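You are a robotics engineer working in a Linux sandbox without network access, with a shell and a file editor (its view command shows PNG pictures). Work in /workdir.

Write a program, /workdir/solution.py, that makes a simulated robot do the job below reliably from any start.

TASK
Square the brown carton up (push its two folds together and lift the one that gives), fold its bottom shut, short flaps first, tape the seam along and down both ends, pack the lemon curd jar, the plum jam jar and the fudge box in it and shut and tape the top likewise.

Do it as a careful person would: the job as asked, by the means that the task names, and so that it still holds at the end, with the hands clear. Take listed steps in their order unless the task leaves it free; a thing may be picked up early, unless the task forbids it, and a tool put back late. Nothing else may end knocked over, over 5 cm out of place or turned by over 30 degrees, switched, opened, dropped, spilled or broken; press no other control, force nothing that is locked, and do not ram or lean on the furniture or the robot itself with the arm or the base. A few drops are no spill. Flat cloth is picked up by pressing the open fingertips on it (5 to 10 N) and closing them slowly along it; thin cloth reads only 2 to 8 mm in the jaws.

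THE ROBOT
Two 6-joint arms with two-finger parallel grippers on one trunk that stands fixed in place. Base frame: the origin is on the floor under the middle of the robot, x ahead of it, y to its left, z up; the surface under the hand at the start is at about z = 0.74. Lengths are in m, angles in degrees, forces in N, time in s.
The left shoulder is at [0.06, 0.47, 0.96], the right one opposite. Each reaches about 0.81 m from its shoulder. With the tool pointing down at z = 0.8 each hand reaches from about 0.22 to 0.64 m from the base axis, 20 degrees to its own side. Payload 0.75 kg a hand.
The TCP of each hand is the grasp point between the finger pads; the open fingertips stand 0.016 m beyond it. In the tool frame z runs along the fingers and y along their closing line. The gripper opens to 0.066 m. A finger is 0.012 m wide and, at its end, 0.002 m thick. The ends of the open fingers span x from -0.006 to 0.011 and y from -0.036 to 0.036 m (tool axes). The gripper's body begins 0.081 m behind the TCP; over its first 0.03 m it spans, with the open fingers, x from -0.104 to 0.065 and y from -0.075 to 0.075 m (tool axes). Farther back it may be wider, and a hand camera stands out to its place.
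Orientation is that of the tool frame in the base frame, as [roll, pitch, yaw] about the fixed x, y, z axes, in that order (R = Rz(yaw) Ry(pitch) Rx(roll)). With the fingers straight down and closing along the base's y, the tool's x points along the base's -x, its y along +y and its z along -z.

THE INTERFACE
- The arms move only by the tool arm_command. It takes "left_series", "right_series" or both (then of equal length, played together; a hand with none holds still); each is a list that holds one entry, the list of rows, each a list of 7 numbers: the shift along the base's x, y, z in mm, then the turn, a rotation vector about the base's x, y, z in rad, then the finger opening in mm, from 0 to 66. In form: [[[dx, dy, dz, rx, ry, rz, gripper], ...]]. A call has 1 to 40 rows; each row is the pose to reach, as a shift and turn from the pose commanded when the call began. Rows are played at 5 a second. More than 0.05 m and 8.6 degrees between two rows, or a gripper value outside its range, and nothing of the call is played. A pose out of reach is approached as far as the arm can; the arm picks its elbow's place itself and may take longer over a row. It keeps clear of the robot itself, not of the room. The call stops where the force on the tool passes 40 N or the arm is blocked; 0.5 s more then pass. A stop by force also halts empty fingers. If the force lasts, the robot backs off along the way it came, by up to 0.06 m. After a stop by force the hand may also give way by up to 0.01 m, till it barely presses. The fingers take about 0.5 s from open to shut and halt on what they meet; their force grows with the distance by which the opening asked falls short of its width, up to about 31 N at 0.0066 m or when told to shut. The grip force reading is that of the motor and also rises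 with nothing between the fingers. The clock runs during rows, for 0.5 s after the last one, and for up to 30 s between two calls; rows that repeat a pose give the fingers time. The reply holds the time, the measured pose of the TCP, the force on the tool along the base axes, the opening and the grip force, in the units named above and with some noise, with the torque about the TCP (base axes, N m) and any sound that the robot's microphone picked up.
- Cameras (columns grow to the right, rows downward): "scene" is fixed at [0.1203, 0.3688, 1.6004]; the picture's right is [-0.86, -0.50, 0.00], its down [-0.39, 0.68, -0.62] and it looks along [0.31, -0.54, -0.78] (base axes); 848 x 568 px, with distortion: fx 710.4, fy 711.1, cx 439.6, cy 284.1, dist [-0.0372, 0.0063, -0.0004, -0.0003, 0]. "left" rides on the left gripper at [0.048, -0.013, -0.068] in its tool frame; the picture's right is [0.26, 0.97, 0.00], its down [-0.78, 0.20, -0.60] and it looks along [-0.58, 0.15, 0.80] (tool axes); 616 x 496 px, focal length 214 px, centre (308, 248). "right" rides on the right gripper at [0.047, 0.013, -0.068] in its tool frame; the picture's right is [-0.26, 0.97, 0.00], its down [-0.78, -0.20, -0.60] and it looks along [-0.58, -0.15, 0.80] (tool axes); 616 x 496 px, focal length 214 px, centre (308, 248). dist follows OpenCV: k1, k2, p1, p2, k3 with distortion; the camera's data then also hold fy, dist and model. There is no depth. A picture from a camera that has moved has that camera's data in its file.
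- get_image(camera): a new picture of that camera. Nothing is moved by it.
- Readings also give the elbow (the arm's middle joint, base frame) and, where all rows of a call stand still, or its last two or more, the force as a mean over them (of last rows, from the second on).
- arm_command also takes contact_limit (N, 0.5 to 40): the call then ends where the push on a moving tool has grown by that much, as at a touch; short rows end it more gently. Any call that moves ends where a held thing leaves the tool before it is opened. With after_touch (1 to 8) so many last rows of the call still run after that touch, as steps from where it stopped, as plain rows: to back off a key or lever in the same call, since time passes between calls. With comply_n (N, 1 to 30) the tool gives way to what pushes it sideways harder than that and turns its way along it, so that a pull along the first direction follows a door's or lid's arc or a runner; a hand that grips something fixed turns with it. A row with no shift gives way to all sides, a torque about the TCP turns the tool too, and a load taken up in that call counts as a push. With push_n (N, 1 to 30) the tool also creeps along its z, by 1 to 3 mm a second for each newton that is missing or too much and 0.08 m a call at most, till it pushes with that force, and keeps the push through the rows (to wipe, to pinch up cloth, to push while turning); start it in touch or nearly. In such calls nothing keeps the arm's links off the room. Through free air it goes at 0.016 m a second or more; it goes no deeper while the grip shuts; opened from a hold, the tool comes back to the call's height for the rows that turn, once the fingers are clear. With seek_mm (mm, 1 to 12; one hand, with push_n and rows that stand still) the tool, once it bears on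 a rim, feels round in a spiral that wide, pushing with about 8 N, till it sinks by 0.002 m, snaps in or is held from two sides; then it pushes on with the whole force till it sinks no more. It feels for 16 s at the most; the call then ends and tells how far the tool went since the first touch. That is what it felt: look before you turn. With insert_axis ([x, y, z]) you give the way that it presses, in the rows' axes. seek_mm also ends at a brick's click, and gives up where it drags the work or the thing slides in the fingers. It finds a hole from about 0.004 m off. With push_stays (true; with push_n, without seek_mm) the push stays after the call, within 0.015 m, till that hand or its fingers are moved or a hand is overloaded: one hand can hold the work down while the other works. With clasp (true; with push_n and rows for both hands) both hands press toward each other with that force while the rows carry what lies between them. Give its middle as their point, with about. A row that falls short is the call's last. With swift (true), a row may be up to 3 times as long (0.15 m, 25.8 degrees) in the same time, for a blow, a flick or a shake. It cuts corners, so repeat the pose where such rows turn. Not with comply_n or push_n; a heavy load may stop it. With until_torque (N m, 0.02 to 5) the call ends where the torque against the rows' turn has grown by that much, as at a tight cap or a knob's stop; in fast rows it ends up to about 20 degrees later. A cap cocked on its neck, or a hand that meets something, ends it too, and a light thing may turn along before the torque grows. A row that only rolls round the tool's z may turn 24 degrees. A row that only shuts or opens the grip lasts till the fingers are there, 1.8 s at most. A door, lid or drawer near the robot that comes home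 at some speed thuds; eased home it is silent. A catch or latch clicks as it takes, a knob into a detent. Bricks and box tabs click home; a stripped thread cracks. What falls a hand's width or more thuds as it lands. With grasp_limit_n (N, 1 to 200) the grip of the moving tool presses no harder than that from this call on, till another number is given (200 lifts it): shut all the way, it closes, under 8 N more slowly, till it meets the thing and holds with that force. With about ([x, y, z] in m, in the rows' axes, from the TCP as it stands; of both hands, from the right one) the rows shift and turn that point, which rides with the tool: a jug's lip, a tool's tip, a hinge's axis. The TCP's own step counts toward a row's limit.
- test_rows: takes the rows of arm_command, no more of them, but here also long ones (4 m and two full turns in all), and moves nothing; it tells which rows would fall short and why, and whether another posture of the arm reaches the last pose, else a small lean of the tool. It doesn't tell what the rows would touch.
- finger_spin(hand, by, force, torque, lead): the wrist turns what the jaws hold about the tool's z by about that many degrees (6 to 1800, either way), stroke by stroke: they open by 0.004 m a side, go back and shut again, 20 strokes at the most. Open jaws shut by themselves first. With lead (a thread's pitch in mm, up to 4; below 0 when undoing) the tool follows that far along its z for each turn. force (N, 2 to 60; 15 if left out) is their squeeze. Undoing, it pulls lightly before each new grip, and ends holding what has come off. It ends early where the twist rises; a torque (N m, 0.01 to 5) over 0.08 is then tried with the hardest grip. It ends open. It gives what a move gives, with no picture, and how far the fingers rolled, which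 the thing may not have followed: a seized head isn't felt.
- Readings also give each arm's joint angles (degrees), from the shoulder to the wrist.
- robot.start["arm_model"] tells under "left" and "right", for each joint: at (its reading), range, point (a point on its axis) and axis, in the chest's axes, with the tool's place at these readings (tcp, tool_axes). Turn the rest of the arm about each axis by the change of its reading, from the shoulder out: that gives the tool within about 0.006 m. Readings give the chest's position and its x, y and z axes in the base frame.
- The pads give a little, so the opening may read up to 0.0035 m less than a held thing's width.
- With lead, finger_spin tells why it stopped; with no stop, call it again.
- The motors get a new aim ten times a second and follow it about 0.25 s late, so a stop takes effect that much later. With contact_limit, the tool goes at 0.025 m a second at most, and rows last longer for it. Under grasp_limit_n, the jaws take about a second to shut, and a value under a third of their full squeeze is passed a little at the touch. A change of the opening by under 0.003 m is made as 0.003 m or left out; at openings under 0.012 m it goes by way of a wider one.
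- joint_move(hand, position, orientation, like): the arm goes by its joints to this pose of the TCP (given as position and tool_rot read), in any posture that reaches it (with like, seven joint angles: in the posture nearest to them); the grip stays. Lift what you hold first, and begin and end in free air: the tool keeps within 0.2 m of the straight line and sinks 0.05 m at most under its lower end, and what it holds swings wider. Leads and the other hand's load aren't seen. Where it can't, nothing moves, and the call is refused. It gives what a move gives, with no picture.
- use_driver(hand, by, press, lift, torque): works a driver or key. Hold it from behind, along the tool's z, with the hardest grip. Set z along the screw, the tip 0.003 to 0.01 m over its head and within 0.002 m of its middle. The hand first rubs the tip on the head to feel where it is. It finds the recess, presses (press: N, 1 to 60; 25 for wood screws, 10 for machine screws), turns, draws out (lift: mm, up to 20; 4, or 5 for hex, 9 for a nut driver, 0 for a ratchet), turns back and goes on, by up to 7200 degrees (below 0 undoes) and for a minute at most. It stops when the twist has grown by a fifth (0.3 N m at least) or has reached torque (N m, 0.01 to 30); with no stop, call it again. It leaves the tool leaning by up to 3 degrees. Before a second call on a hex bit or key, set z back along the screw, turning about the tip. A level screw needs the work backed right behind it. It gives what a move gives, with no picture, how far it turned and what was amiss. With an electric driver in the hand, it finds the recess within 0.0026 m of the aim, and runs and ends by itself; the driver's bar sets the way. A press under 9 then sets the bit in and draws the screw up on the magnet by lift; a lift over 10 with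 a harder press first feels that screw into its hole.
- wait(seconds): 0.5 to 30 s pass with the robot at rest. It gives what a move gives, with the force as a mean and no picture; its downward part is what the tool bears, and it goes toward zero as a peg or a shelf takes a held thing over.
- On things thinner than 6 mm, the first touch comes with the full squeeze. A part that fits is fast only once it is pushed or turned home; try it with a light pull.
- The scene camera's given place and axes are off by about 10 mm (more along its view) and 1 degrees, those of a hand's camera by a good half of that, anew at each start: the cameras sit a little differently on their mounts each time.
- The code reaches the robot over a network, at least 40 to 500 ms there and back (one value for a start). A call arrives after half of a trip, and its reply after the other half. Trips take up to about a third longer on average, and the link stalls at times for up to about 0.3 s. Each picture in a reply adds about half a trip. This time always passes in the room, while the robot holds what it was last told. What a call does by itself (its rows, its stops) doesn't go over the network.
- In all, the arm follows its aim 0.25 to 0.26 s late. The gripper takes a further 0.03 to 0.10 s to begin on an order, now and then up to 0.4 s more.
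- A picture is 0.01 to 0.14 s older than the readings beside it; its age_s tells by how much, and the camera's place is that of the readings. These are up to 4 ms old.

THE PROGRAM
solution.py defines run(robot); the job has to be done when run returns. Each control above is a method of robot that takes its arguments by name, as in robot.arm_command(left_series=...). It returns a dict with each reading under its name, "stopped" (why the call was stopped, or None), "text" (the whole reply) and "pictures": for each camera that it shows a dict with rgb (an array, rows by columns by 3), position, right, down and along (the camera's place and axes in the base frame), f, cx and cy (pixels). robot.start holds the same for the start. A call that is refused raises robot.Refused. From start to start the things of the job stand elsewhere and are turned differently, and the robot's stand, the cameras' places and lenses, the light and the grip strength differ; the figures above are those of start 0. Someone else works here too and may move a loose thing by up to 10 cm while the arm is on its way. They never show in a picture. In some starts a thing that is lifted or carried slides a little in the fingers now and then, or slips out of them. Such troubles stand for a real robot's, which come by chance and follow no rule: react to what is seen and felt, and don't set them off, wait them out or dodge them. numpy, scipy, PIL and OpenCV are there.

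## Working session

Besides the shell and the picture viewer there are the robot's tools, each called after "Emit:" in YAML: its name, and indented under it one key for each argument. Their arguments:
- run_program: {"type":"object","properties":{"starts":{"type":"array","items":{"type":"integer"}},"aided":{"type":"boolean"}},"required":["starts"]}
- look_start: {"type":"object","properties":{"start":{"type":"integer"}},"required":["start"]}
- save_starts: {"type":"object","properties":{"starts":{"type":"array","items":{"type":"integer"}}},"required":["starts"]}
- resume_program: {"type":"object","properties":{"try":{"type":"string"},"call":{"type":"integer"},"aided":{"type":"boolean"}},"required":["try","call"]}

Start 0 reads:
time: 0.0
left_position: [0.3926, 0.1376, 0.9618]
left_tool_rot: [179.4, -0.7, 179.9]
left_wrist_force: [-0.7, -0.1, 0.1]
left_moment: [0.04, 0.04, 0.0]
left_gripper_width: 0.0661
left_finger_force: 0.2
left_joint angles: [45.0, 24.2, 0.0, 74.9, 0.1, 81.9, 44.8]
left_elbow: [0.1849, 0.3451, 1.2089]
right_position: [0.3168, -0.1565, 1.0687]
right_tool_rot: [-179.3, -0.4, -179.8]
right_wrist_force: [0.2, -0.1, -0.3]
right_moment: [-0.02, -0.02, -0.02]
right_gripper_width: 0.0661
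right_finger_force: 0.0
right_joint angles: [50.7, 9.6, 0.0, 76.0, -0.1, 95.2, 50.5]
right_elbow: [0.129, -0.3861, 1.2459]
chest position: [0.0002, -0.0001, 0.9599]
chest axes: [[1.0, 0.0004, 0.0], [-0.0004, 1.0, 0.0], [0.0, 0.0, 1.0]]
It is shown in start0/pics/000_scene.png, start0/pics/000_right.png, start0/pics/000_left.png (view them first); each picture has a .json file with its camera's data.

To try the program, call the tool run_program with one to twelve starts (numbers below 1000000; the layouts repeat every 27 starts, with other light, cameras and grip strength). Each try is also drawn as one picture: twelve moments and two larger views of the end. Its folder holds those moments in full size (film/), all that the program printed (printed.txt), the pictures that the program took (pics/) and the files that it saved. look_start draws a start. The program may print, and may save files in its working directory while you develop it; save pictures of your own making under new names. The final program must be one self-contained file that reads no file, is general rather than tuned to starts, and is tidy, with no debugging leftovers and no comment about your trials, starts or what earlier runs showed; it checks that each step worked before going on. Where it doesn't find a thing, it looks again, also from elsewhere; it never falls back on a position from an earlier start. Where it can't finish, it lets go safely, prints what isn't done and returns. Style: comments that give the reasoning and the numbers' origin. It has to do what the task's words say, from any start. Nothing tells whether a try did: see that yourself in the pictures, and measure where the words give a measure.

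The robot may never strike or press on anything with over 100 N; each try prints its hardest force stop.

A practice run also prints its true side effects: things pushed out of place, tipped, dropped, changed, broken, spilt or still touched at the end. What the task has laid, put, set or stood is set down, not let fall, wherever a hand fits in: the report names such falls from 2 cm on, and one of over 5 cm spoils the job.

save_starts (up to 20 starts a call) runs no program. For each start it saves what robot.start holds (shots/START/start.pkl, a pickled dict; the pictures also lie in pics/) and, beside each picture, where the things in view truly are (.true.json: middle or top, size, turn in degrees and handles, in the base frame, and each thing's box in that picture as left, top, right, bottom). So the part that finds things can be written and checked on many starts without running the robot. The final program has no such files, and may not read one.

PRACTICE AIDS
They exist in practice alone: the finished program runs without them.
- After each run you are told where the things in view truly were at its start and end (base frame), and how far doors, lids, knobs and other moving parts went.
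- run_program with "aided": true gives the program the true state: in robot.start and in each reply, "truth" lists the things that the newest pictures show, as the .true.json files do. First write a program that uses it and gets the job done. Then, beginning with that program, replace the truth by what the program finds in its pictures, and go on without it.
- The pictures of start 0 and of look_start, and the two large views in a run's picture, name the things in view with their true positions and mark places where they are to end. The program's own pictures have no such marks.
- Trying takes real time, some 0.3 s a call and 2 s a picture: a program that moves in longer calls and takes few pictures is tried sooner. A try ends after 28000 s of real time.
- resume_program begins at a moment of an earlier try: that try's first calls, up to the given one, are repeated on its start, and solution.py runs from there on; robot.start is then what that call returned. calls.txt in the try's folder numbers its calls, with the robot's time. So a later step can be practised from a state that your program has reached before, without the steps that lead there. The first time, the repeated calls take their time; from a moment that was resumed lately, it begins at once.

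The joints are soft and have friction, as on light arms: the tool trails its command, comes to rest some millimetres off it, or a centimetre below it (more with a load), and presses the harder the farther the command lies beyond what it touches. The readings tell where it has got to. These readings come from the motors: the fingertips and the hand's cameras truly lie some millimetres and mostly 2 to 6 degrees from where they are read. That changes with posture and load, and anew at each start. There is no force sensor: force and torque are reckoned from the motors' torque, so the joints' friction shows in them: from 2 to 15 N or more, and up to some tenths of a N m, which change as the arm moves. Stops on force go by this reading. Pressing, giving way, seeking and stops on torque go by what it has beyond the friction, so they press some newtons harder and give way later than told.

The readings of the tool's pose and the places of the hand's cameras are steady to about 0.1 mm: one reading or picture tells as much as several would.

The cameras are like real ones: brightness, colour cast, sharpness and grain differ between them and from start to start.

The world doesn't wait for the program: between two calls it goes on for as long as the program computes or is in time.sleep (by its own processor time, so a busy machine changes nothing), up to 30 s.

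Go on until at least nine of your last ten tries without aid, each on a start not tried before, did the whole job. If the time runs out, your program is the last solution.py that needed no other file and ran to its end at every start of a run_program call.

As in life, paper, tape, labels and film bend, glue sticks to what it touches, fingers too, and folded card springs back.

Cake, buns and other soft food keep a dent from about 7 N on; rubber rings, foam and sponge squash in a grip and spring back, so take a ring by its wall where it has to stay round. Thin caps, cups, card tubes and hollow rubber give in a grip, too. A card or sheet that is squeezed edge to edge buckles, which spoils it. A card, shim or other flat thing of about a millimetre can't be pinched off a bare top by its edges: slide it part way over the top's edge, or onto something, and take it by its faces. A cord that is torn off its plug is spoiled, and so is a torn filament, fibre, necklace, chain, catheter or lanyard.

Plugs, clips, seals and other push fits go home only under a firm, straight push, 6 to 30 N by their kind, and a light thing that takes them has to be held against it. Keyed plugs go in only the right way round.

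```bash
cd /workdir; ls -laR . | head -50; cat start0/pics/*.json; nproc; free -g; python3 -c "import sys,cv2,numpy,scipy;print(sys.version,cv2.__version__,numpy.__version__,scipy.__version__)"; pip list 2>/dev/null
```

```text
.:
total 16
drwxr-xr-x  4 agent agent 4096 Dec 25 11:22 .
drwxr-xr-x 22 root  root  4096 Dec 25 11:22 ..
drwxr-xr-x  2 agent agent 4096 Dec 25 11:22 pics
drwxr-xr-x  3 agent agent 4096 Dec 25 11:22 start0

./pics:
total 8
drwxr-xr-x 2 agent agent 4096 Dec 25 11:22 .
drwxr-xr-x 4 agent agent 4096 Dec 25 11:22 ..

./start0:
total 12
drwxr-xr-x 3 agent agent 4096 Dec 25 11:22 .
drwxr-xr-x 4 agent agent 4096 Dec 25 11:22 ..
drwxr-xr-x 2 agent agent 4096 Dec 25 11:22 pics

./start0/pics:
total 1480
drwxr-xr-x 2 agent agent   4096 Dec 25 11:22 .
drwxr-xr-x 3 agent agent   4096 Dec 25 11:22 ..
-rw-r--r-- 1 agent agent    198 Jan  1  1970 000_left.json
-rw-r--r-- 1 agent agent 423208 Jan  1  1970 000_left.png
-rw-r--r-- 1 agent agent    201 Jan  1  1970 000_right.json
-rw-r--r-- 1 agent agent 452729 Jan  1  1970 000_right.png
-rw-r--r-- 1 agent agent    279 Jan  1  1970 000_scene.json
-rw-r--r-- 1 agent agent 612054 Jan  1  1970 000_scene.png
{"position": [0.3462, 0.1234, 1.0298], "right": [-0.2537, 0.9672, 0.0141], "down": [0.7832, 0.1968, 0.5898], "along": [0.5677, 0.1607, -0.8074], "f": 213.7, "cx": 308.0, "cy": 248.0, "age_s": 0.042}{"position": [0.2695, -0.1425, 1.1376], "right": [0.2527, 0.9675, -0.0141], "down": [0.7805, -0.1952, 0.5939], "along": [0.5718, -0.1611, -0.8044], "f": 213.7, "cx": 308.0, "cy": 248.0, "age_s": 0.045}{"position": [0.1203, 0.3688, 1.6004], "right": [-0.8645, -0.5026, 0.0], "down": [-0.3933, 0.6766, -0.6225], "along": [0.3129, -0.5382, -0.7826], "f": 710.4, "cx": 439.6, "cy": 284.1, "fy": 711.1, "dist": [-0.0372, 0.0063, -0.0004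, -0.0003, 0], "model": "radial", "age_s": 0.042}2
               total        used        free      shared  buff/cache   available
Mem:               3           0           3           0           0           3
Swap:              0           0           0
3.13.15 (main, Aug  5 2026, 12:25:43) [GCC 15.3.0] 4.12.0 2.3.5 1.16.1
```

View /workdir/start0/pics/000_scene.png

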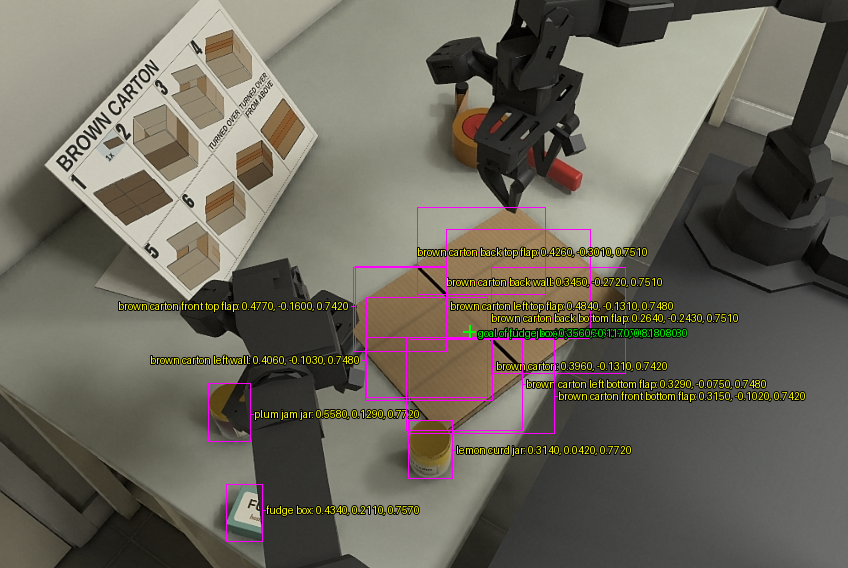

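View /workdir/start0/pics/000_left.png

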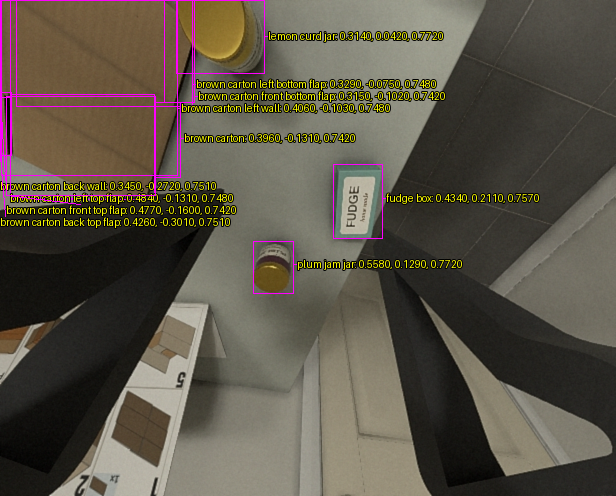

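View /workdir/start0/pics/000_right.png

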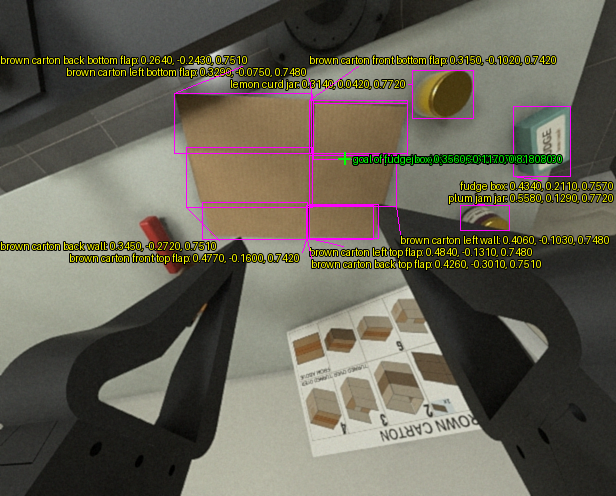

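Emit:
save_starts:
  starts: [0,1,2,3,4,5,6,7,8,9,10,11,12,13,14,15,16,17,18,19]

```text
shots/0: start.pkl, pics/000_scene.true.json, pics/000_right.true.json, pics/000_left.true.json
shots/1: start.pkl, pics/000_scene.true.json, pics/000_right.true.json, pics/000_left.true.json
shots/2: start.pkl, pics/000_scene.true.json, pics/000_right.true.json, pics/000_left.true.json
shots/3: start.pkl, pics/000_scene.true.json, pics/000_right.true.json, pics/000_left.true.json
shots/4: start.pkl, pics/000_scene.true.json, pics/000_right.true.json, pics/000_left.true.json
shots/5: start.pkl, pics/000_scene.true.json, pics/000_right.true.json, pics/000_left.true.json
shots/6: start.pkl, pics/000_scene.true.json, pics/000_right.true.json, pics/000_left.true.json
shots/7: start.pkl, pics/000_scene.true.json, pics/000_right.true.json, pics/000_left.true.json
shots/8: start.pkl, pics/000_scene.true.json, pics/000_right.true.json, pics/000_left.true.json
shots/9: start.pkl, pics/000_scene.true.json, pics/000_right.true.json, pics/000_left.true.json
shots/10: start.pkl, pics/000_scene.true.json, pics/000_right.true.json, pics/000_left.true.json
shots/11: start.pkl, pics/000_scene.true.json, pics/000_right.true.json, pics/000_left.true.json
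shots/12: start.pkl, pics/000_scene.true.json, pics/000_right.true.json, pics/000_left.true.json
shots/13: start.pkl, pics/000_scene.true.json, pics/000_right.true.json, pics/000_left.true.json
shots/14: start.pkl, pics/000_scene.true.json, pics/000_right.true.json, pics/000_left.true.json
shots/15: start.pkl, pics/000_scene.true.json, pics/000_right.true.json, pics/000_left.true.json
shots/16: start.pkl, pics/000_scene.true.json, pics/000_right.true.json, pics/000_left.true.json
shots/17: start.pkl, pics/000_scene.true.json, pics/000_right.true.json, pics/000_left.true.json
shots/18: start.pkl, pics/000_scene.true.json, pics/000_right.true.json, pics/000_left.true.json
shots/19: start.pkl, pics/000_scene.true.json, pics/000_right.true.json, pics/000_left.true.json
```

Emit:
save_starts:
  starts: [20,21,22,23,24,25,26]

```text
shots/20: start.pkl, pics/000_scene.true.json, pics/000_right.true.json, pics/000_left.true.json
shots/21: start.pkl, pics/000_scene.true.json, pics/000_right.true.json, pics/000_left.true.json
shots/22: start.pkl, pics/000_scene.true.json, pics/000_right.true.json, pics/000_left.true.json
shots/23: start.pkl, pics/000_scene.true.json, pics/000_right.true.json, pics/000_left.true.json
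shots/24: start.pkl, pics/000_scene.true.json, pics/000_right.true.json, pics/000_left.true.json
shots/25: start.pkl, pics/000_scene.true.json, pics/000_right.true.json, pics/000_left.true.json
shots/26: start.pkl, pics/000_scene.true.json, pics/000_right.true.json, pics/000_left.true.json
```

```bash
cd /workdir; ls shots/0 shots/0/pics; python3 -c "
import json
d=json.load(open('shots/0/pics/000_scene.true.json'))
print(type(d))
if isinstance(d,dict):
    for k,v in d.items():
        if isinstance(v,list):
            print(k)
            for x in v: print('   ',x)
        else: print(k,v)
else:
    for x in d: print(x)
"; python3 -c "
import pickle
d=pickle.load(open('shots/0/start.pkl','rb'))
for k,v in d.items():
    if k=='pictures':
        for c,p in v.items(): print(c,{a:(b if a!='rgb' else b.shape) for a,b in p.items()})
    else: print(k,repr(v))
"
```

```text
shots/0:
pics
start.pkl

shots/0/pics:
000_left.json
000_left.png
000_left.true.json
000_right.json
000_right.png
000_right.true.json
000_scene.json
000_scene.png
000_scene.true.json
<class 'dict'>
time_s 0.0
things
    {'name': 'brown carton', 'centre': [0.396, -0.131, 0.742], 'size': [0.21, 0.096, 0.004], 'yaw': -110.0, 'tilt': 0, 'foot_top_z': [0.74, 0.743], 'box': [365, 337, 492, 400]}
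    {'name': 'lemon curd jar', 'centre': [0.314, 0.042, 0.772], 'size': [0.053, 0.053, 0.064], 'yaw': 162.0, 'tilt': 0, 'foot_top_z': [0.74, 0.804], 'box': [408, 420, 452, 478]}
    {'name': 'brown carton inside', 'top': [0.356, -0.117, 0.818], 'size': [0.198, 0.138], 'yaw': -110.0}
    {'name': 'plum jam jar', 'centre': [0.558, 0.129, 0.772], 'size': [0.053, 0.053, 0.064], 'yaw': -64.0, 'tilt': 0, 'foot_top_z': [0.74, 0.804], 'box': [208, 383, 250, 441]}
    {'name': 'fudge box', 'centre': [0.434, 0.211, 0.757], 'size': [0.09, 0.05, 0.035], 'yaw': -163.0, 'tilt': 0, 'foot_top_z': [0.74, 0.775], 'box': [226, 484, 262, 541]}
    {'name': 'brown carton left bottom flap', 'centre': [0.329, -0.075, 0.748], 'handles': [[0.293, -0.087, 0.749]], 'moves': 'turns', 'axis': [-0.34, -0.94, 0.03], 'pivot': [0.365, -0.088, 0.748], 'now': 0.0, 'shut_open': [90.0, 0.0], 'box': [406, 337, 522, 430]}
    {'name': 'brown carton left wall', 'centre': [0.406, -0.103, 0.748], 'moves': 'turns', 'axis': [-0.94, 0.34, 0.0], 'pivot': [0.381, -0.173, 0.749], 'now': 2.0, 'shut_open': [90.0, 0.0], 'box': [366, 297, 487, 397]}
    {'name': 'brown carton front bottom flap', 'centre': [0.315, -0.102, 0.742], 'handles': [[0.298, -0.06, 0.742]], 'moves': 'turns', 'axis': [0.34, 0.94, 0.0], 'pivot': [0.351, -0.115, 0.742], 'now': 0.0, 'shut_open': [90.0, 0.0], 'box': [409, 339, 554, 433]}
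    {'name': 'brown carton back bottom flap', 'centre': [0.264, -0.243, 0.751], 'handles': [[0.224, -0.264, 0.751]], 'moves': 'turns', 'axis': [-0.34, -0.94, 0.0], 'pivot': [0.3, -0.256, 0.751], 'now': 0.0, 'shut_open': [90.0, 0.0], 'box': [491, 267, 625, 373]}
    {'name': 'brown carton back wall', 'centre': [0.345, -0.272, 0.751], 'moves': 'turns', 'axis': [-0.94, 0.34, 0.0], 'pivot': [0.309, -0.371, 0.749], 'now': 178.0, 'shut_open': [90.0, 0.0], 'box': [446, 229, 590, 338]}
    {'name': 'brown carton left top flap', 'centre': [0.484, -0.131, 0.748], 'handles': [[0.512, -0.141, 0.748]], 'moves': 'turns', 'axis': [0.34, 0.94, -0.03], 'pivot': [0.448, -0.118, 0.748], 'now': 0.0, 'shut_open': [90.0, 0.0], 'box': [353, 267, 446, 351]}
    {'name': 'brown carton front top flap', 'centre': [0.477, -0.16, 0.742], 'handles': [[0.505, -0.17, 0.742]], 'moves': 'turns', 'axis': [-0.34, -0.94, 0.0], 'pivot': [0.441, -0.147, 0.742], 'now': 0.0, 'shut_open': [90.0, 0.0], 'box': [355, 266, 446, 351]}
    {'name': 'brown carton back top flap', 'centre': [0.426, -0.301, 0.751], 'handles': [[0.454, -0.311, 0.751]], 'moves': 'turns', 'axis': [0.34, 0.94, 0.0], 'pivot': [0.39, -0.288, 0.751], 'now': 0.0, 'shut_open': [90.0, 0.0], 'box': [417, 207, 545, 294]}
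stopped None
text 'time: 0.0\nleft_position: [0.3926, 0.1376, 0.9618]\nleft_tool_rot: [179.4, -0.7, 179.9]\nleft_wrist_force: [-0.7, -0.1, 0.1]\nleft_moment: [0.04, 0.04, 0.0]\nleft_gripper_width: 0.0661\nleft_finger_force: 0.2\nleft_joint angles: [45.0, 24.2, 0.0, 74.9, 0.1, 81.9, 44.8]\nleft_elbow: [0.1849, 0.3451, 1.2089]\nright_position: [0.3168, -0.1565, 1.0687]\nright_tool_rot: [-179.3, -0.4, -179.8]\nright_wrist_force: [0.2, -0.1, -0.3]\nright_moment: [-0.02, -0.02, -0.02]\nright_gripper_width: 0.0661\nright_finger_force: 0.0\nright_joint angles: [50.7, 9.6, 0.0, 76.0, -0.1, 95.2, 50.5]\nright_elbow: [0.129, -0.3861, 1.2459]\nchest position: [0.0002, -0.0001, 0.9599]\nchest axes: [[1.0, 0.0004, 0.0], [-0.0004, 1.0, 0.0], [0.0, 0.0, 1.0]]'
time 0.0
left_position [0.3926, 0.1376, 0.9618]
left_tool_rot [179.4, -0.7, 179.9]
left_wrist_force [-0.7, -0.1, 0.1]
left_moment [0.04, 0.04, 0.0]
left_gripper_width 0.0661
left_finger_force 0.2
left_joint angles [45.0, 24.2, 0.0, 74.9, 0.1, 81.9, 44.8]
left_elbow [0.1849, 0.3451, 1.2089]
right_position [0.3168, -0.1565, 1.0687]
right_tool_rot [-179.3, -0.4, -179.8]
right_wrist_force [0.2, -0.1, -0.3]
right_moment [-0.02, -0.02, -0.02]
right_gripper_width 0.0661
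right_finger_force 0.0
right_joint angles [50.7, 9.6, 0.0, 76.0, -0.1, 95.2, 50.5]
right_elbow [0.129, -0.3861, 1.2459]
chest position [0.0002, -0.0001, 0.9599]
chest axes [[1.0, 0.0004, 0.0], [-0.0004, 1.0, 0.0], [0.0, 0.0, 1.0]]
scene {'position': array([0.1203, 0.3688, 1.6004]), 'right': array([-0.8645, -0.5026,  0.    ]), 'down': array([-0.3933,  0.6766, -0.6225]), 'along': array([ 0.3129, -0.5382, -0.7826]), 'f': 710.4, 'cx': 439.6, 'cy': 284.1, 'fy': 711.1, 'dist': array([-0.0372,  0.0063, -0.0004, -0.0003,  0.    ]), 'model': 'radial', 'age_s': 0.042, 'rgb': (568, 848, 3)}
right {'position': array([ 0.2695, -0.1425,  1.1376]), 'right': array([ 0.2527,  0.9675, -0.0141]), 'down': array([ 0.7805, -0.1952,  0.5939]), 'along': array([ 0.5718, -0.1611, -0.8044]), 'f': 213.7, 'cx': 308.0, 'cy': 248.0, 'age_s': 0.045, 'rgb': (496, 616, 3)}
left {'position': array([0.3462, 0.1234, 1.0298]), 'right': array([-0.2537,  0.9672,  0.0141]), 'down': array([0.7832, 0.1968, 0.5898]), 'along': array([ 0.5677,  0.1607, -0.8074]), 'f': 213.7, 'cx': 308.0, 'cy': 248.0, 'age_s': 0.042, 'rgb': (496, 616, 3)}
arm_model {'left': {'at': [44.96, 24.24, 0.0, 74.89, 0.06, 81.86, 44.77], 'range': [[-175.0, 175.0], [-104.0, 70.0], [0.0, 0.0], [2.0, 178.0], [-175.0, 175.0], [-105.0, 126.0], [-175.0, 175.0]], 'point': [[0.06, 0.47, -0.0481], [0.06, 0.47, 0.0], [0.06, 0.47, 0.0], [0.1856, 0.3446, 0.2491], [0.3253, 0.2051, 0.2174], [0.3951, 0.1353, 0.2015], [0.3938, 0.1365, 0.0968]], 'axis': [[0.0, 0.0, -1.0], [0.7066, 0.7076, 0.0], [0.0, 0.0, 0.0], [0.7066, 0.7076, 0.0], [-0.6986, 0.6977, 0.1586], [0.7065, 0.7077, -0.0011], [0.0129, -0.0114, 0.9999]], 'slides': [False, False, False, False, False, False, False], 'tcp': [0.3926, 0.1376, 0.0018], 'tool_axes': [[-0.9999, 0.0023, 0.0121], [0.0024, 0.9999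, 0.0113], [-0.0121, 0.0113, -0.9999]]}, 'right': {'at': [50.74, 9.63, 0.0, 76.04, -0.11, 95.2, 50.49], 'range': [[-175.0, 175.0], [-104.0, 70.0], [0.0, 0.0], [2.0, 178.0], [-175.0, 175.0], [-105.0, 126.0], [-175.0, 175.0]], 'point': [[0.06, -0.47, -0.048], [0.06, -0.47, 0.0], [0.06, -0.47, 0.0], [0.1289, -0.3857, 0.2858], [0.2551, -0.2312, 0.3009], [0.3182, -0.154, 0.3085], [0.3174, -0.1554, 0.2037]], 'axis': [[0.0, 0.0, 1.0], [-0.7743, 0.6328, 0.0], [0.0, 0.0, 0.0], [-0.7743, 0.6328, 0.0], [0.631, 0.7721, 0.0755], [-0.7742, 0.6329, -0.0019], [-0.0081, -0.0129, -0.9999]], 'slides': [False, False, False, False, False, False, False], 'tcp': [0.3167, -0.1566, 0.1087], 'tool_axes': [[-1.0, -0.0034, 0.0073], [-0.0035, 0.9999, -0.0129], [-0.0073, -0.0129, -0.9999]]}}
```

View /workdir/shots/0/pics/000_scene.png

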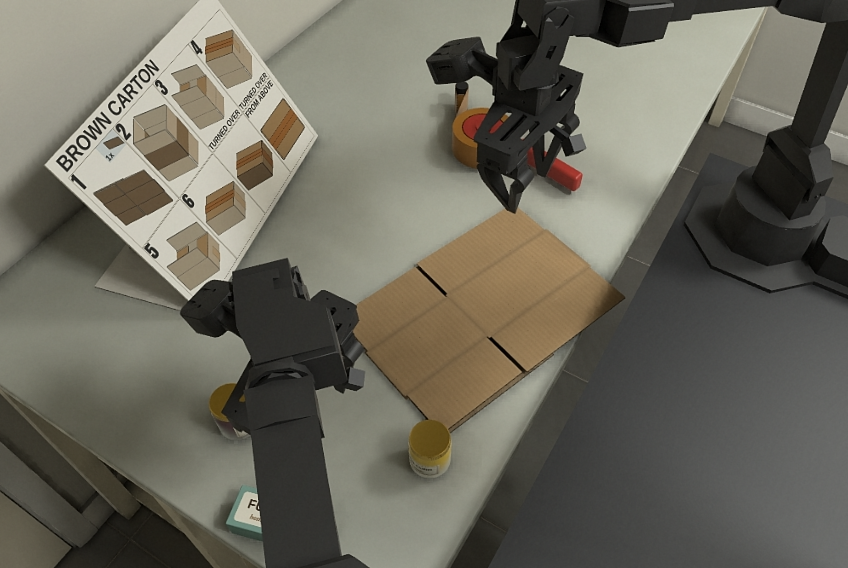

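```bash
cd /workdir; mkdir -p dev v; cat > dev/mont.py <<'E'
import sys,cv2,numpy as np
def mont(files,out,cols=3,scale=1.0,crop=None,labels=None):
    ims=[]
    for i,f in enumerate(files):
        im=cv2.imread(f) if isinstance(f,str) else f
        if crop: im=im[crop[1]:crop[3],crop[0]:crop[2]]
        im=cv2.resize(im,None,fx=scale,fy=scale,interpolation=cv2.INTER_AREA if scale<1 else cv2.INTER_CUBIC)
        t=labels[i] if labels else (f[-24:] if isinstance(f,str) else str(i))
        cv2.putText(im,t,(4,16),0,0.5,(0,255,255),1)
        ims.append(im)
    h=max(i.shape[0] for i in ims);w=max(i.shape[1] for i in ims)
    rows=(len(ims)+cols-1)//cols
    o=np.zeros((rows*h,cols*w,3),np.uint8)
    for i,im in enumerate(ims):
        o[i//cols*h:i//cols*h+im.shape[0],i%cols*w:i%cols*w+im.shape[1]]=im
    cv2.imwrite(out,o)
if __name__=='__main__':
    out=sys.argv[1];cols=int(sys.argv[2]);sc=float(sys.argv[3])
    mont(sys.argv[4:],out,cols,sc)
E
python3 dev/mont.py v/a.png 3 0.7 shots/{1,2,3,4,5,6,7,8,9}/pics/000_scene.png
python3 dev/mont.py v/b.png 3 0.7 shots/{10,11,12,13,14,15,16,17,18}/pics/000_scene.png
python3 - <<'E'
import json
for s in range(27):
    T={}
    for c in ('scene','left','right'):
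        for t in json.load(open(f'shots/{s}/pics/000_{c}.true.json'))['things']: T[t['name']]=t
    out=f'{s:2d} '
    for n in T:
        t=T[n]
        if 'flap' in n or 'wall' in n: continue
        out+=f"{n[:14]} {t.get('centre',t.get('top'))} {t.get('size') if 'carton' in n else ''} {t['yaw']} | "
    print(out)
E
```

```text
 0 brown carton [0.396, -0.131, 0.742] [0.21, 0.096, 0.004] -110.0 | lemon curd jar [0.314, 0.042, 0.772]  162.0 | brown carton i [0.356, -0.117, 0.818] [0.198, 0.138] -110.0 | plum jam jar [0.558, 0.129, 0.772]  -64.0 | fudge box [0.434, 0.211, 0.757]  -163.0 | 
 1 brown carton [0.43, -0.069, 0.742] [0.21, 0.096, 0.004] -94.0 | lemon curd jar [0.292, 0.128, 0.772]  56.0 | brown carton i [0.388, -0.065, 0.818] [0.198, 0.138] -94.0 | plum jam jar [0.575, 0.067, 0.772]  -2.0 | fudge box [0.52, 0.192, 0.757]  19.0 | red tape gun [0.464, -0.499, 0.769]  31.0 | 
 2 brown carton [0.448, -0.247, 0.742] [0.21, 0.096, 0.004] -100.0 | lemon curd jar [0.333, 0.067, 0.772]  -86.0 | brown carton i [0.407, -0.24, 0.818] [0.198, 0.138] -100.0 | plum jam jar [0.444, 0.003, 0.772]  -6.0 | fudge box [0.425, 0.104, 0.757]  -56.0 | red tape gun [0.479, -0.612, 0.769]  -5.0 | 
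 3 lemon curd jar [0.385, -0.052, 0.772]  -82.0 | brown carton i [0.468, -0.268, 0.818] [0.198, 0.138] -95.0 | plum jam jar [0.503, 0.044, 0.772]  -117.0 | fudge box [0.31, 0.05, 0.757]  42.0 | red tape gun [0.468, -0.609, 0.769]  -2.0 | 
 4 brown carton [0.341, -0.131, 0.742] [0.21, 0.096, 0.004] -44.0 | lemon curd jar [0.315, 0.182, 0.772]  -136.0 | brown carton i [0.312, -0.161, 0.818] [0.198, 0.138] -44.0 | plum jam jar [0.387, 0.087, 0.772]  77.0 | fudge box [0.463, 0.229, 0.757]  36.0 | red tape gun [0.422, -0.47, 0.769]  20.0 | 
 5 brown carton [0.428, -0.176, 0.742] [0.21, 0.096, 0.004] -57.0 | lemon curd jar [0.35, 0.118, 0.772]  63.0 | brown carton i [0.392, -0.199, 0.818] [0.198, 0.138] -57.0 | plum jam jar [0.597, 0.083, 0.772]  133.0 | fudge box [0.328, 0.008, 0.757]  115.0 | red tape gun [0.46, -0.53, 0.769]  28.0 | 
 6 brown carton [0.387, -0.139, 0.742] [0.21, 0.096, 0.004] -61.0 | lemon curd jar [0.57, 0.045, 0.772]  60.0 | brown carton i [0.35, -0.159, 0.818] [0.198, 0.138] -61.0 | plum jam jar [0.371, 0.114, 0.772]  -91.0 | fudge box [0.28, 0.083, 0.757]  89.0 | 
 7 brown carton [0.416, -0.055, 0.742] [0.21, 0.096, 0.004] -90.0 | lemon curd jar [0.281, 0.205, 0.772]  79.0 | brown carton i [0.374, -0.055, 0.818] [0.198, 0.138] -90.0 | plum jam jar [0.365, 0.097, 0.772]  18.0 | fudge box [0.46, 0.26, 0.757]  -24.0 | 
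 8 brown carton [0.401, -0.157, 0.742] [0.21, 0.096, 0.004] -90.0 | lemon curd jar [0.433, 0.02, 0.772]  -168.0 | brown carton i [0.359, -0.157, 0.818] [0.198, 0.138] -90.0 | plum jam jar [0.432, 0.107, 0.772]  180.0 | fudge box [0.601, 0.034, 0.757]  -148.0 | 
 9 brown carton [0.395, -0.143, 0.742] [0.21, 0.096, 0.004] -77.0 | lemon curd jar [0.343, 0.057, 0.772]  -19.0 | brown carton i [0.354, -0.152, 0.818] [0.198, 0.138] -77.0 | plum jam jar [0.458, 0.06, 0.772]  -75.0 | fudge box [0.501, 0.159, 0.757]  -50.0 | 
10 brown carton [0.302, -0.083, 0.742] [0.21, 0.096, 0.004] -58.0 | lemon curd jar [0.454, 0.232, 0.772]  -110.0 | brown carton i [0.267, -0.106, 0.818] [0.198, 0.138] -58.0 | plum jam jar [0.328, 0.16, 0.772]  36.0 | fudge box [0.504, 0.11, 0.757]  46.0 | 
11 brown carton [0.494, -0.057, 0.742] [0.21, 0.096, 0.004] -88.0 | lemon curd jar [0.336, 0.157, 0.772]  67.0 | brown carton i [0.452, -0.058, 0.818] [0.198, 0.138] -88.0 | plum jam jar [0.69, 0.217, 0.772]  40.0 | fudge box [0.558, 0.223, 0.757]  90.0 | 
12 brown carton [0.416, -0.105, 0.742] [0.21, 0.096, 0.004] -90.0 | lemon curd jar [0.307, 0.171, 0.772]  22.0 | brown carton i [0.374, -0.105, 0.818] [0.198, 0.138] -90.0 | plum jam jar [0.58, 0.116, 0.772]  -16.0 | fudge box [0.404, 0.079, 0.757]  103.0 | 
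13 brown carton [0.472, -0.096, 0.742] [0.21, 0.096, 0.004] -91.0 | lemon curd jar [0.579, 0.043, 0.772]  123.0 | brown carton i [0.43, -0.095, 0.818] [0.198, 0.138] -91.0 | plum jam jar [0.304, 0.055, 0.772]  7.0 | fudge box [0.456, 0.077, 0.757]  -31.0 | red tape gun [0.478, -0.551, 0.769]  15.0 | 
14 brown carton [0.439, -0.082, 0.742] [0.21, 0.096, 0.004] -60.0 | lemon curd jar [0.297, 0.113, 0.772]  -104.0 | brown carton i [0.402, -0.103, 0.818] [0.198, 0.138] -60.0 | plum jam jar [0.597, 0.179, 0.772]  -116.0 | fudge box [0.477, 0.142, 0.757]  82.0 | 
15 brown carton [0.458, -0.095, 0.742] [0.21, 0.096, 0.004] -125.0 | lemon curd jar [0.602, 0.172, 0.772]  -7.0 | brown carton i [0.424, -0.071, 0.818] [0.198, 0.138] -125.0 | plum jam jar [0.312, 0.163, 0.772]  52.0 | fudge box [0.501, 0.075, 0.757]  -19.0 | 
16 brown carton [0.483, -0.08, 0.742] [0.21, 0.096, 0.004] -82.0 | lemon curd jar [0.656, 0.095, 0.772]  -22.0 | brown carton i [0.442, -0.086, 0.818] [0.198, 0.138] -82.0 | plum jam jar [0.71, 0.211, 0.772]  -115.0 | fudge box [0.548, 0.095, 0.757]  -179.0 | 
17 brown carton [0.365, -0.152, 0.742] [0.21, 0.096, 0.004] -105.0 | lemon curd jar [0.379, 0.16, 0.772]  -44.0 | brown carton i [0.324, -0.142, 0.818] [0.198, 0.138] -105.0 | plum jam jar [0.384, 0.062, 0.772]  -90.0 | fudge box [0.614, 0.129, 0.757]  -30.0 | red tape gun [0.453, -0.507, 0.769]  19.0 | 
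18 brown carton [0.348, -0.078, 0.742] [0.21, 0.096, 0.004] -97.0 | lemon curd jar [0.304, 0.158, 0.772]  63.0 | brown carton i [0.306, -0.073, 0.818] [0.198, 0.138] -97.0 | plum jam jar [0.636, 0.065, 0.772]  -89.0 | fudge box [0.428, 0.147, 0.757]  65.0 | 
19 brown carton [0.516, -0.228, 0.742] [0.21, 0.096, 0.004] -96.0 | lemon curd jar [0.487, -0.016, 0.772]  147.0 | brown carton i [0.474, -0.224, 0.818] [0.198, 0.138] -96.0 | plum jam jar [0.598, 0.056, 0.772]  88.0 | fudge box [0.352, 0.023, 0.757]  90.0 | 
20 brown carton [0.425, -0.115, 0.742] [0.21, 0.096, 0.004] -84.0 | lemon curd jar [0.33, 0.062, 0.772]  -99.0 | brown carton i [0.383, -0.119, 0.818] [0.198, 0.138] -84.0 | plum jam jar [0.304, 0.166, 0.772]  -125.0 | fudge box [0.558, 0.117, 0.757]  162.0 | 
21 brown carton [0.511, -0.148, 0.742] [0.21, 0.096, 0.004] -100.0 | lemon curd jar [0.326, -0.086, 0.772]  -69.0 | brown carton i [0.47, -0.141, 0.818] [0.198, 0.138] -100.0 | plum jam jar [0.6, 0.033, 0.772]  -49.0 | fudge box [0.455, 0.045, 0.757]  108.0 | 
22 brown carton [0.409, -0.076, 0.742] [0.21, 0.096, 0.004] -75.0 | lemon curd jar [0.311, 0.141, 0.772]  156.0 | brown carton i [0.369, -0.087, 0.818] [0.198, 0.138] -75.0 | plum jam jar [0.527, 0.098, 0.772]  -154.0 | fudge box [0.431, 0.176, 0.757]  88.0 | 
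23 brown carton [0.398, -0.055, 0.742] [0.21, 0.096, 0.004] -103.0 | lemon curd jar [0.295, 0.125, 0.772]  153.0 | brown carton i [0.357, -0.046, 0.818] [0.198, 0.138] -103.0 | plum jam jar [0.435, 0.204, 0.772]  -59.0 | fudge box [0.546, 0.124, 0.757]  -6.0 | 
24 brown carton [0.366, -0.131, 0.742] [0.21, 0.096, 0.004] -92.0 | lemon curd jar [0.314, 0.168, 0.772]  81.0 | brown carton i [0.324, -0.13, 0.818] [0.198, 0.138] -92.0 | plum jam jar [0.59, -0.029, 0.772]  49.0 | fudge box [0.463, 0.082, 0.757]  105.0 | red tape gun [0.46, -0.494, 0.769]  10.0 | carton leaflet [0.781, -0.137, 0.873] [0.42, 0.193, 0.265] -97.0 | 
25 brown carton [0.414, -0.262, 0.742] [0.21, 0.096, 0.004] -43.0 | lemon curd jar [0.465, 0.028, 0.772]  92.0 | brown carton i [0.385, -0.293, 0.818] [0.198, 0.138] -43.0 | plum jam jar [0.629, -0.045, 0.772]  -136.0 | fudge box [0.38, 0.051, 0.757]  -110.0 | red tape gun [0.437, -0.631, 0.769]  30.0 | 
26 lemon curd jar [0.349, 0.218, 0.772]  -124.0 | brown carton i [0.366, -0.074, 0.818] [0.198, 0.138] -96.0 | plum jam jar [0.496, 0.131, 0.772]  -8.0 | fudge box [0.63, 0.078, 0.757]  176.0 | red tape gun [0.44, -0.506, 0.769]  10.0 | 
```

View /workdir/v/a.png

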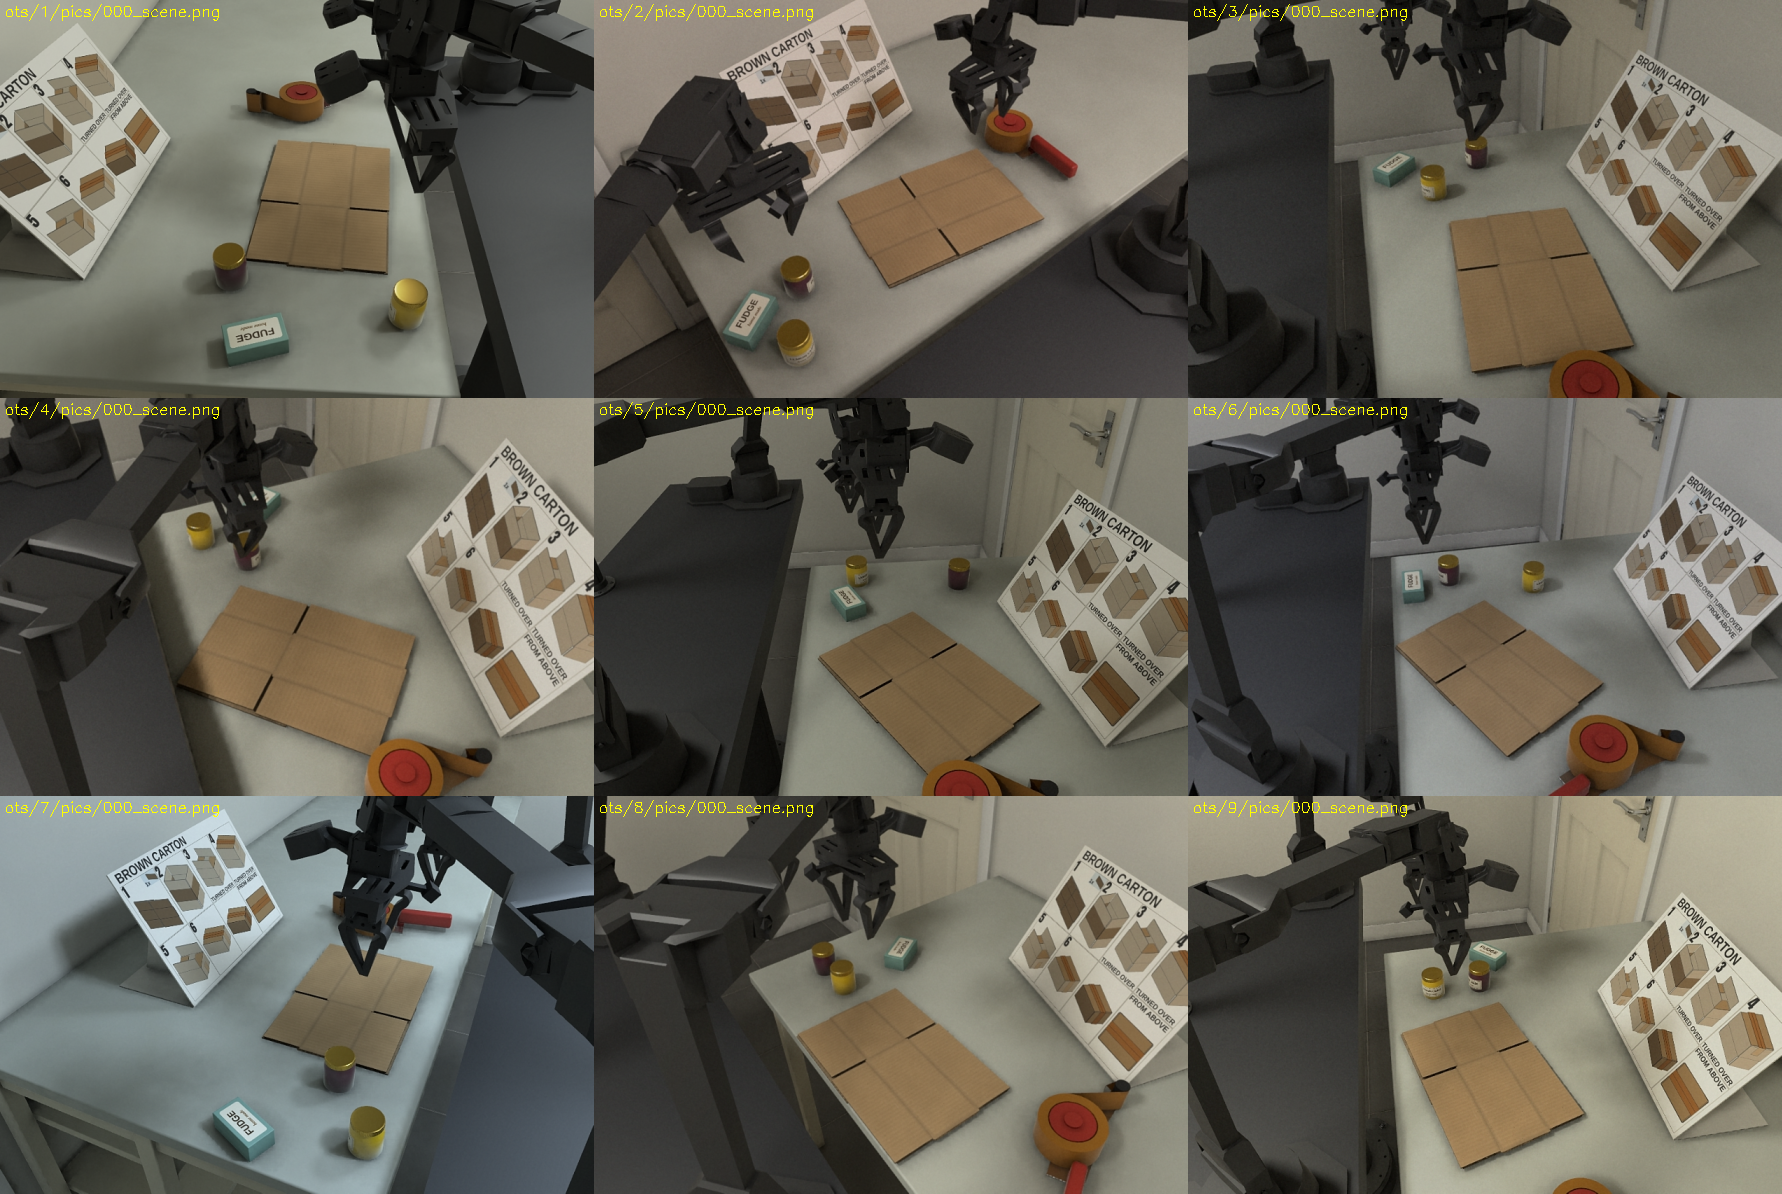

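```bash
cd /workdir; python3 - <<'E'
import cv2,numpy as np,json
im=cv2.imread('shots/0/pics/000_scene.png')
src=np.float32([[45,165],[218,-2],[318,138],[188,302]])
dst=np.float32([[0,0],[1400,0],[1400,1000],[0,1000]])
cv2.imwrite('v/leaf.png',cv2.warpPerspective(im,cv2.getPerspectiveTransform(src,dst),(1400,1000),flags=cv2.INTER_CUBIC))
for s in (1,2,24):
  for c in ('scene','right'):
    for t in json.load(open(f'shots/{s}/pics/000_{c}.true.json'))['things']:
        if 'gun' in t['name'] or 'leaf' in t['name']: print(s,c,t)
import pickle
for s in range(27):
    d=pickle.load(open(f'shots/{s}/start.pkl','rb'))
    p=d['pictures']['scene']
    print(s,p['position'],p['along'],p['f'],p['rgb'].shape,d['left_position'],d['right_position'],d['chest position'],d['arm_model']['left']['point'][1],d['arm_model']['right']['point'][1], d['pictures']['left']['f'])
E
```

```text
1 scene {'name': 'red tape gun', 'centre': [0.464, -0.499, 0.769], 'size': [0.307, 0.125, 0.058], 'yaw': 31.0, 'tilt': 0, 'foot_top_z': [0.74, 0.798], 'handles': [[0.393, -0.562, 0.769]], 'box': [351, 116, 473, 174]}
1 right {'name': 'red tape gun', 'centre': [0.464, -0.499, 0.769], 'size': [0.307, 0.125, 0.058], 'yaw': 31.0, 'tilt': 0, 'foot_top_z': [0.74, 0.798], 'handles': [[0.393, -0.562, 0.769]], 'box': [68, 210, 227, 301]}
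2 scene {'name': 'red tape gun', 'centre': [0.479, -0.612, 0.769], 'size': [0.307, 0.125, 0.058], 'yaw': -5.0, 'tilt': 0, 'foot_top_z': [0.74, 0.798], 'handles': [[0.385, -0.621, 0.769]], 'box': [557, 130, 691, 254]}
2 right {'name': 'red tape gun', 'centre': [0.479, -0.612, 0.769], 'size': [0.307, 0.125, 0.058], 'yaw': -5.0, 'tilt': 0, 'foot_top_z': [0.74, 0.798], 'handles': [[0.385, -0.621, 0.769]], 'box': [92, 148, 212, 271]}
24 scene {'name': 'red tape gun', 'centre': [0.46, -0.494, 0.769], 'size': [0.307, 0.125, 0.058], 'yaw': 10.0, 'tilt': 0, 'foot_top_z': [0.74, 0.798], 'handles': [[0.371, -0.527, 0.769]], 'box': [349, 98, 409, 154]}
24 scene {'name': 'carton leaflet', 'centre': [0.781, -0.137, 0.873], 'size': [0.42, 0.193, 0.265], 'yaw': -97.0, 'tilt': 0, 'foot_top_z': [0.74, 1.005], 'box': [-4, 22, 300, 388]}
24 right {'name': 'red tape gun', 'centre': [0.46, -0.494, 0.769], 'size': [0.307, 0.125, 0.058], 'yaw': 10.0, 'tilt': 0, 'foot_top_z': [0.74, 0.798], 'handles': [[0.371, -0.527, 0.769]], 'box': [49, 145, 214, 273]}
24 right {'name': 'carton leaflet', 'centre': [0.781, -0.137, 0.873], 'size': [0.42, 0.193, 0.265], 'yaw': -97.0, 'tilt': 0, 'foot_top_z': [0.74, 1.005], 'box': [279, 276, 525, 461]}
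0 [0.1203 0.3688 1.6004] [ 0.3129 -0.5382 -0.7826] 710.4 (568, 848, 3) [0.3926, 0.1376, 0.9618] [0.3168, -0.1565, 1.0687] [0.0002, -0.0001, 0.9599] [0.06, 0.47, 0.0] [0.06, -0.47, 0.0] 213.7
1 [0.4287 0.63   1.416 ] [ 0.044  -0.7535 -0.656 ] 739.7 (568, 848, 3) [0.3262, 0.1346, 1.0435] [0.3211, -0.1449, 1.0039] [0.0001, 0.0002, 0.96] [0.06, 0.47, 0.0] [0.06, -0.47, 0.0] 213.7
2 [-0.0778  0.1665  1.4837] [ 0.5596 -0.4303 -0.7083] 698.6 (568, 848, 3) [0.3467, 0.063, 1.0204] [0.3543, -0.3326, 1.027] [0.0001, 0.0, 0.96] [0.06, 0.47, 0.0] [0.06, -0.47, 0.0] 213.7
3 [ 0.2952 -0.9145  1.3671] [ 0.2103  0.7666 -0.6067] 695.9 (568, 848, 3) [0.3474, 0.0566, 0.9971] [0.4089, -0.3765, 1.085] [0.0, -0.0001, 0.9599] [0.06, 0.47, 0.0] [0.06, -0.47, 0.0] 213.7
4 [ 0.2116 -0.6691  1.5314] [ 0.2367  0.6152 -0.752 ] 759.1 (568, 848, 3) [0.329, 0.1267, 1.0291] [0.3278, -0.131, 1.0258] [-0.0001, -0.0001, 0.9598] [0.06, 0.47, 0.0] [0.06, -0.47, 0.0] 213.7
5 [ 0.3772 -0.8396  1.3645] [ 0.088   0.8163 -0.5708] 648.8 (568, 848, 3) [0.3471, 0.0605, 0.9859] [0.396, -0.3077, 1.0872] [0.0001, -0.0001, 0.9598] [0.06, 0.47, 0.0] [0.06, -0.47, 0.0] 213.7
6 [ 0.2978 -0.8481  1.4094] [ 0.158   0.7872 -0.5961] 664.1 (568, 848, 3) [0.3339, 0.1132, 1.0422] [0.3125, -0.1649, 1.0506] [0.0003, 0.0001, 0.96] [0.06, 0.47, 0.0] [0.06, -0.47, 0.0] 213.7
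7 [0.1595 0.6909 1.4063] [ 0.3062 -0.7324 -0.6082] 749.5 (568, 848, 3) [0.3021, 0.1839, 1.0724] [0.2789, -0.0735, 1.0783] [0.0, -0.0, 0.96] [0.06, 0.47, 0.0] [0.06, -0.47, 0.0] 213.7
8 [ 0.073  -0.7398  1.4308] [ 0.4292  0.6189 -0.6578] 683.3 (568, 848, 3) [0.3456, 0.0656, 1.0173] [0.3524, -0.2243, 1.0743] [0.0001, 0.0001, 0.9601] [0.06, 0.47, 0.0] [0.06, -0.47, 0.0] 213.7
9 [ 0.3014 -0.7838  1.4456] [ 0.1576  0.7316 -0.6633] 631.3 (568, 848, 3) [0.3367, 0.1051, 1.0004] [0.3555, -0.2179, 1.0476] [-0.0, -0.0001, 0.96] [0.06, 0.47, 0.0] [0.06, -0.47, 0.0] 213.7
10 [ 0.4349 -0.6425  1.5897] [ 0.0156  0.5878 -0.8089] 709.9 (568, 848, 3) [0.3228, 0.1439, 1.013] [0.3374, -0.1017, 1.0284] [0.0001, 0.0, 0.96] [0.06, 0.47, 0.0] [0.06, -0.47, 0.0] 213.7
11 [ 0.308  -0.9946  1.5505] [ 0.1558  0.8121 -0.5624] 759.1 (568, 848, 3) [0.3642, 0.2043, 1.0017] [0.2736, -0.0908, 1.0578] [-0.0001, -0.0001, 0.9602] [0.06, 0.47, 0.0] [0.06, -0.47, 0.0] 213.7
12 [ 0.1697 -0.8823  1.8259] [ 0.2353  0.6243 -0.7449] 759.1 (568, 848, 3) [0.3314, 0.122, 1.0184] [0.3692, -0.1943, 1.0341] [-0.0001, -0.0001, 0.96] [0.06, 0.47, 0.0] [0.06, -0.47, 0.0] 213.7
13 [0.1054 0.8306 1.6273] [ 0.2988 -0.731  -0.6134] 759.1 (568, 848, 3) [0.3243, 0.1401, 1.0305] [0.4454, -0.2769, 0.9839] [0.0, 0.0001, 0.9601] [0.06, 0.47, 0.0] [0.06, -0.47, 0.0] 213.7
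14 [ 0.411  -0.6822  1.4722] [ 0.0493  0.7139 -0.6986] 585.6 (568, 848, 3) [0.2673, 0.1093, 1.0654] [0.3334, -0.1146, 1.0397] [-0.0002, 0.0, 0.9599] [0.06, 0.47, 0.0] [0.06, -0.47, 0.0] 213.7
15 [ 0.0024 -0.7589  1.8561] [ 0.2981  0.5684 -0.7668] 759.1 (568, 848, 3) [0.4046, 0.1948, 0.9819] [0.2731, -0.093, 1.0556] [-0.0001, -0.0, 0.9599] [0.06, 0.47, 0.0] [0.06, -0.47, 0.0] 213.7
16 [0.5233 0.551  1.4717] [ 0.1191 -0.667  -0.7355] 757.4 (568, 848, 3) [0.316, 0.1578, 1.0664] [0.3244, -0.1372, 1.0346] [0.0, -0.0, 0.96] [0.06, 0.47, 0.0] [0.06, -0.47, 0.0] 213.7
17 [-0.0118  0.2322  1.6175] [ 0.443  -0.4195 -0.7923] 670.1 (568, 848, 3) [0.2814, 0.0644, 1.0725] [0.3246, -0.138, 0.9911] [0.0, -0.0002, 0.9599] [0.06, 0.47, 0.0] [0.06, -0.47, 0.0] 213.7
18 [-0.3661 -0.5469  1.6877] [ 0.6609  0.383  -0.6454] 759.1 (568, 848, 3) [0.3697, 0.1938, 1.0207] [0.2747, -0.0862, 1.0839] [-0.0001, 0.0, 0.9598] [0.06, 0.47, 0.0] [0.06, -0.47, 0.0] 213.7
19 [ 0.3145 -0.989   1.75  ] [ 0.1641  0.6703 -0.7237] 759.1 (568, 848, 3) [0.3404, 0.0915, 1.0101] [0.3489, -0.3212, 1.0802] [-0.0, -0.0, 0.9599] [0.06, 0.47, 0.0] [0.06, -0.47, 0.0] 213.7
20 [ 0.3197 -0.7798  1.5054] [ 0.1359  0.6974 -0.7037] 708.6 (568, 848, 3) [0.3361, 0.1062, 0.9983] [0.3208, -0.1464, 1.0173] [0.0001, -0.0, 0.9599] [0.06, 0.47, 0.0] [0.06, -0.47, 0.0] 213.7
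21 [ 0.4169 -0.8068  1.5657] [ 0.1187  0.6539 -0.7472] 621.5 (568, 848, 3) [0.3453, 0.0683, 0.961] [0.3333, -0.2521, 1.0504] [-0.0001, -0.0001, 0.96] [0.06, 0.47, 0.0] [0.06, -0.47, 0.0] 213.7
22 [ 0.143  -0.9669  1.704 ] [ 0.3002  0.6884 -0.6604] 759.1 (568, 848, 3) [0.4051, 0.2254, 1.0202] [0.3268, -0.1328, 1.0258] [-0.0002, -0.0, 0.9598] [0.06, 0.47, 0.0] [0.06, -0.47, 0.0] 213.7
23 [ 0.2733 -0.7002  1.4201] [ 0.1694  0.7387 -0.6524] 711.5 (568, 848, 3) [0.3735, 0.1866, 0.9833] [0.2671, -0.1097, 1.0762] [-0.0001, -0.0002, 0.9601] [0.06, 0.47, 0.0] [0.06, -0.47, 0.0] 213.7
24 [0.281  0.4972 1.4494] [ 0.1163 -0.6718 -0.7315] 679.2 (568, 848, 3) [0.338, 0.1004, 1.017] [0.3694, -0.1917, 0.993] [0.0002, 0.0002, 0.9601] [0.06, 0.47, 0.0] [0.06, -0.47, 0.0] 213.7
25 [-0.1256 -0.9155  2.1932] [ 0.3817  0.4493 -0.8077] 759.1 (568, 848, 3) [0.3512, 0.0246, 0.9935] [0.3869, -0.3282, 1.0493] [0.0001, -0.0001, 0.96] [0.06, 0.47, 0.0] [0.06, -0.47, 0.0] 213.7
26 [ 0.204  -0.7215  1.4971] [ 0.3355  0.6612 -0.671 ] 681.6 (568, 848, 3) [0.2614, 0.124, 1.088] [0.3805, -0.1687, 0.9618] [-0.0001, 0.0001, 0.9598] [0.06, 0.47, 0.0] [0.06, -0.47, 0.0] 213.7
```

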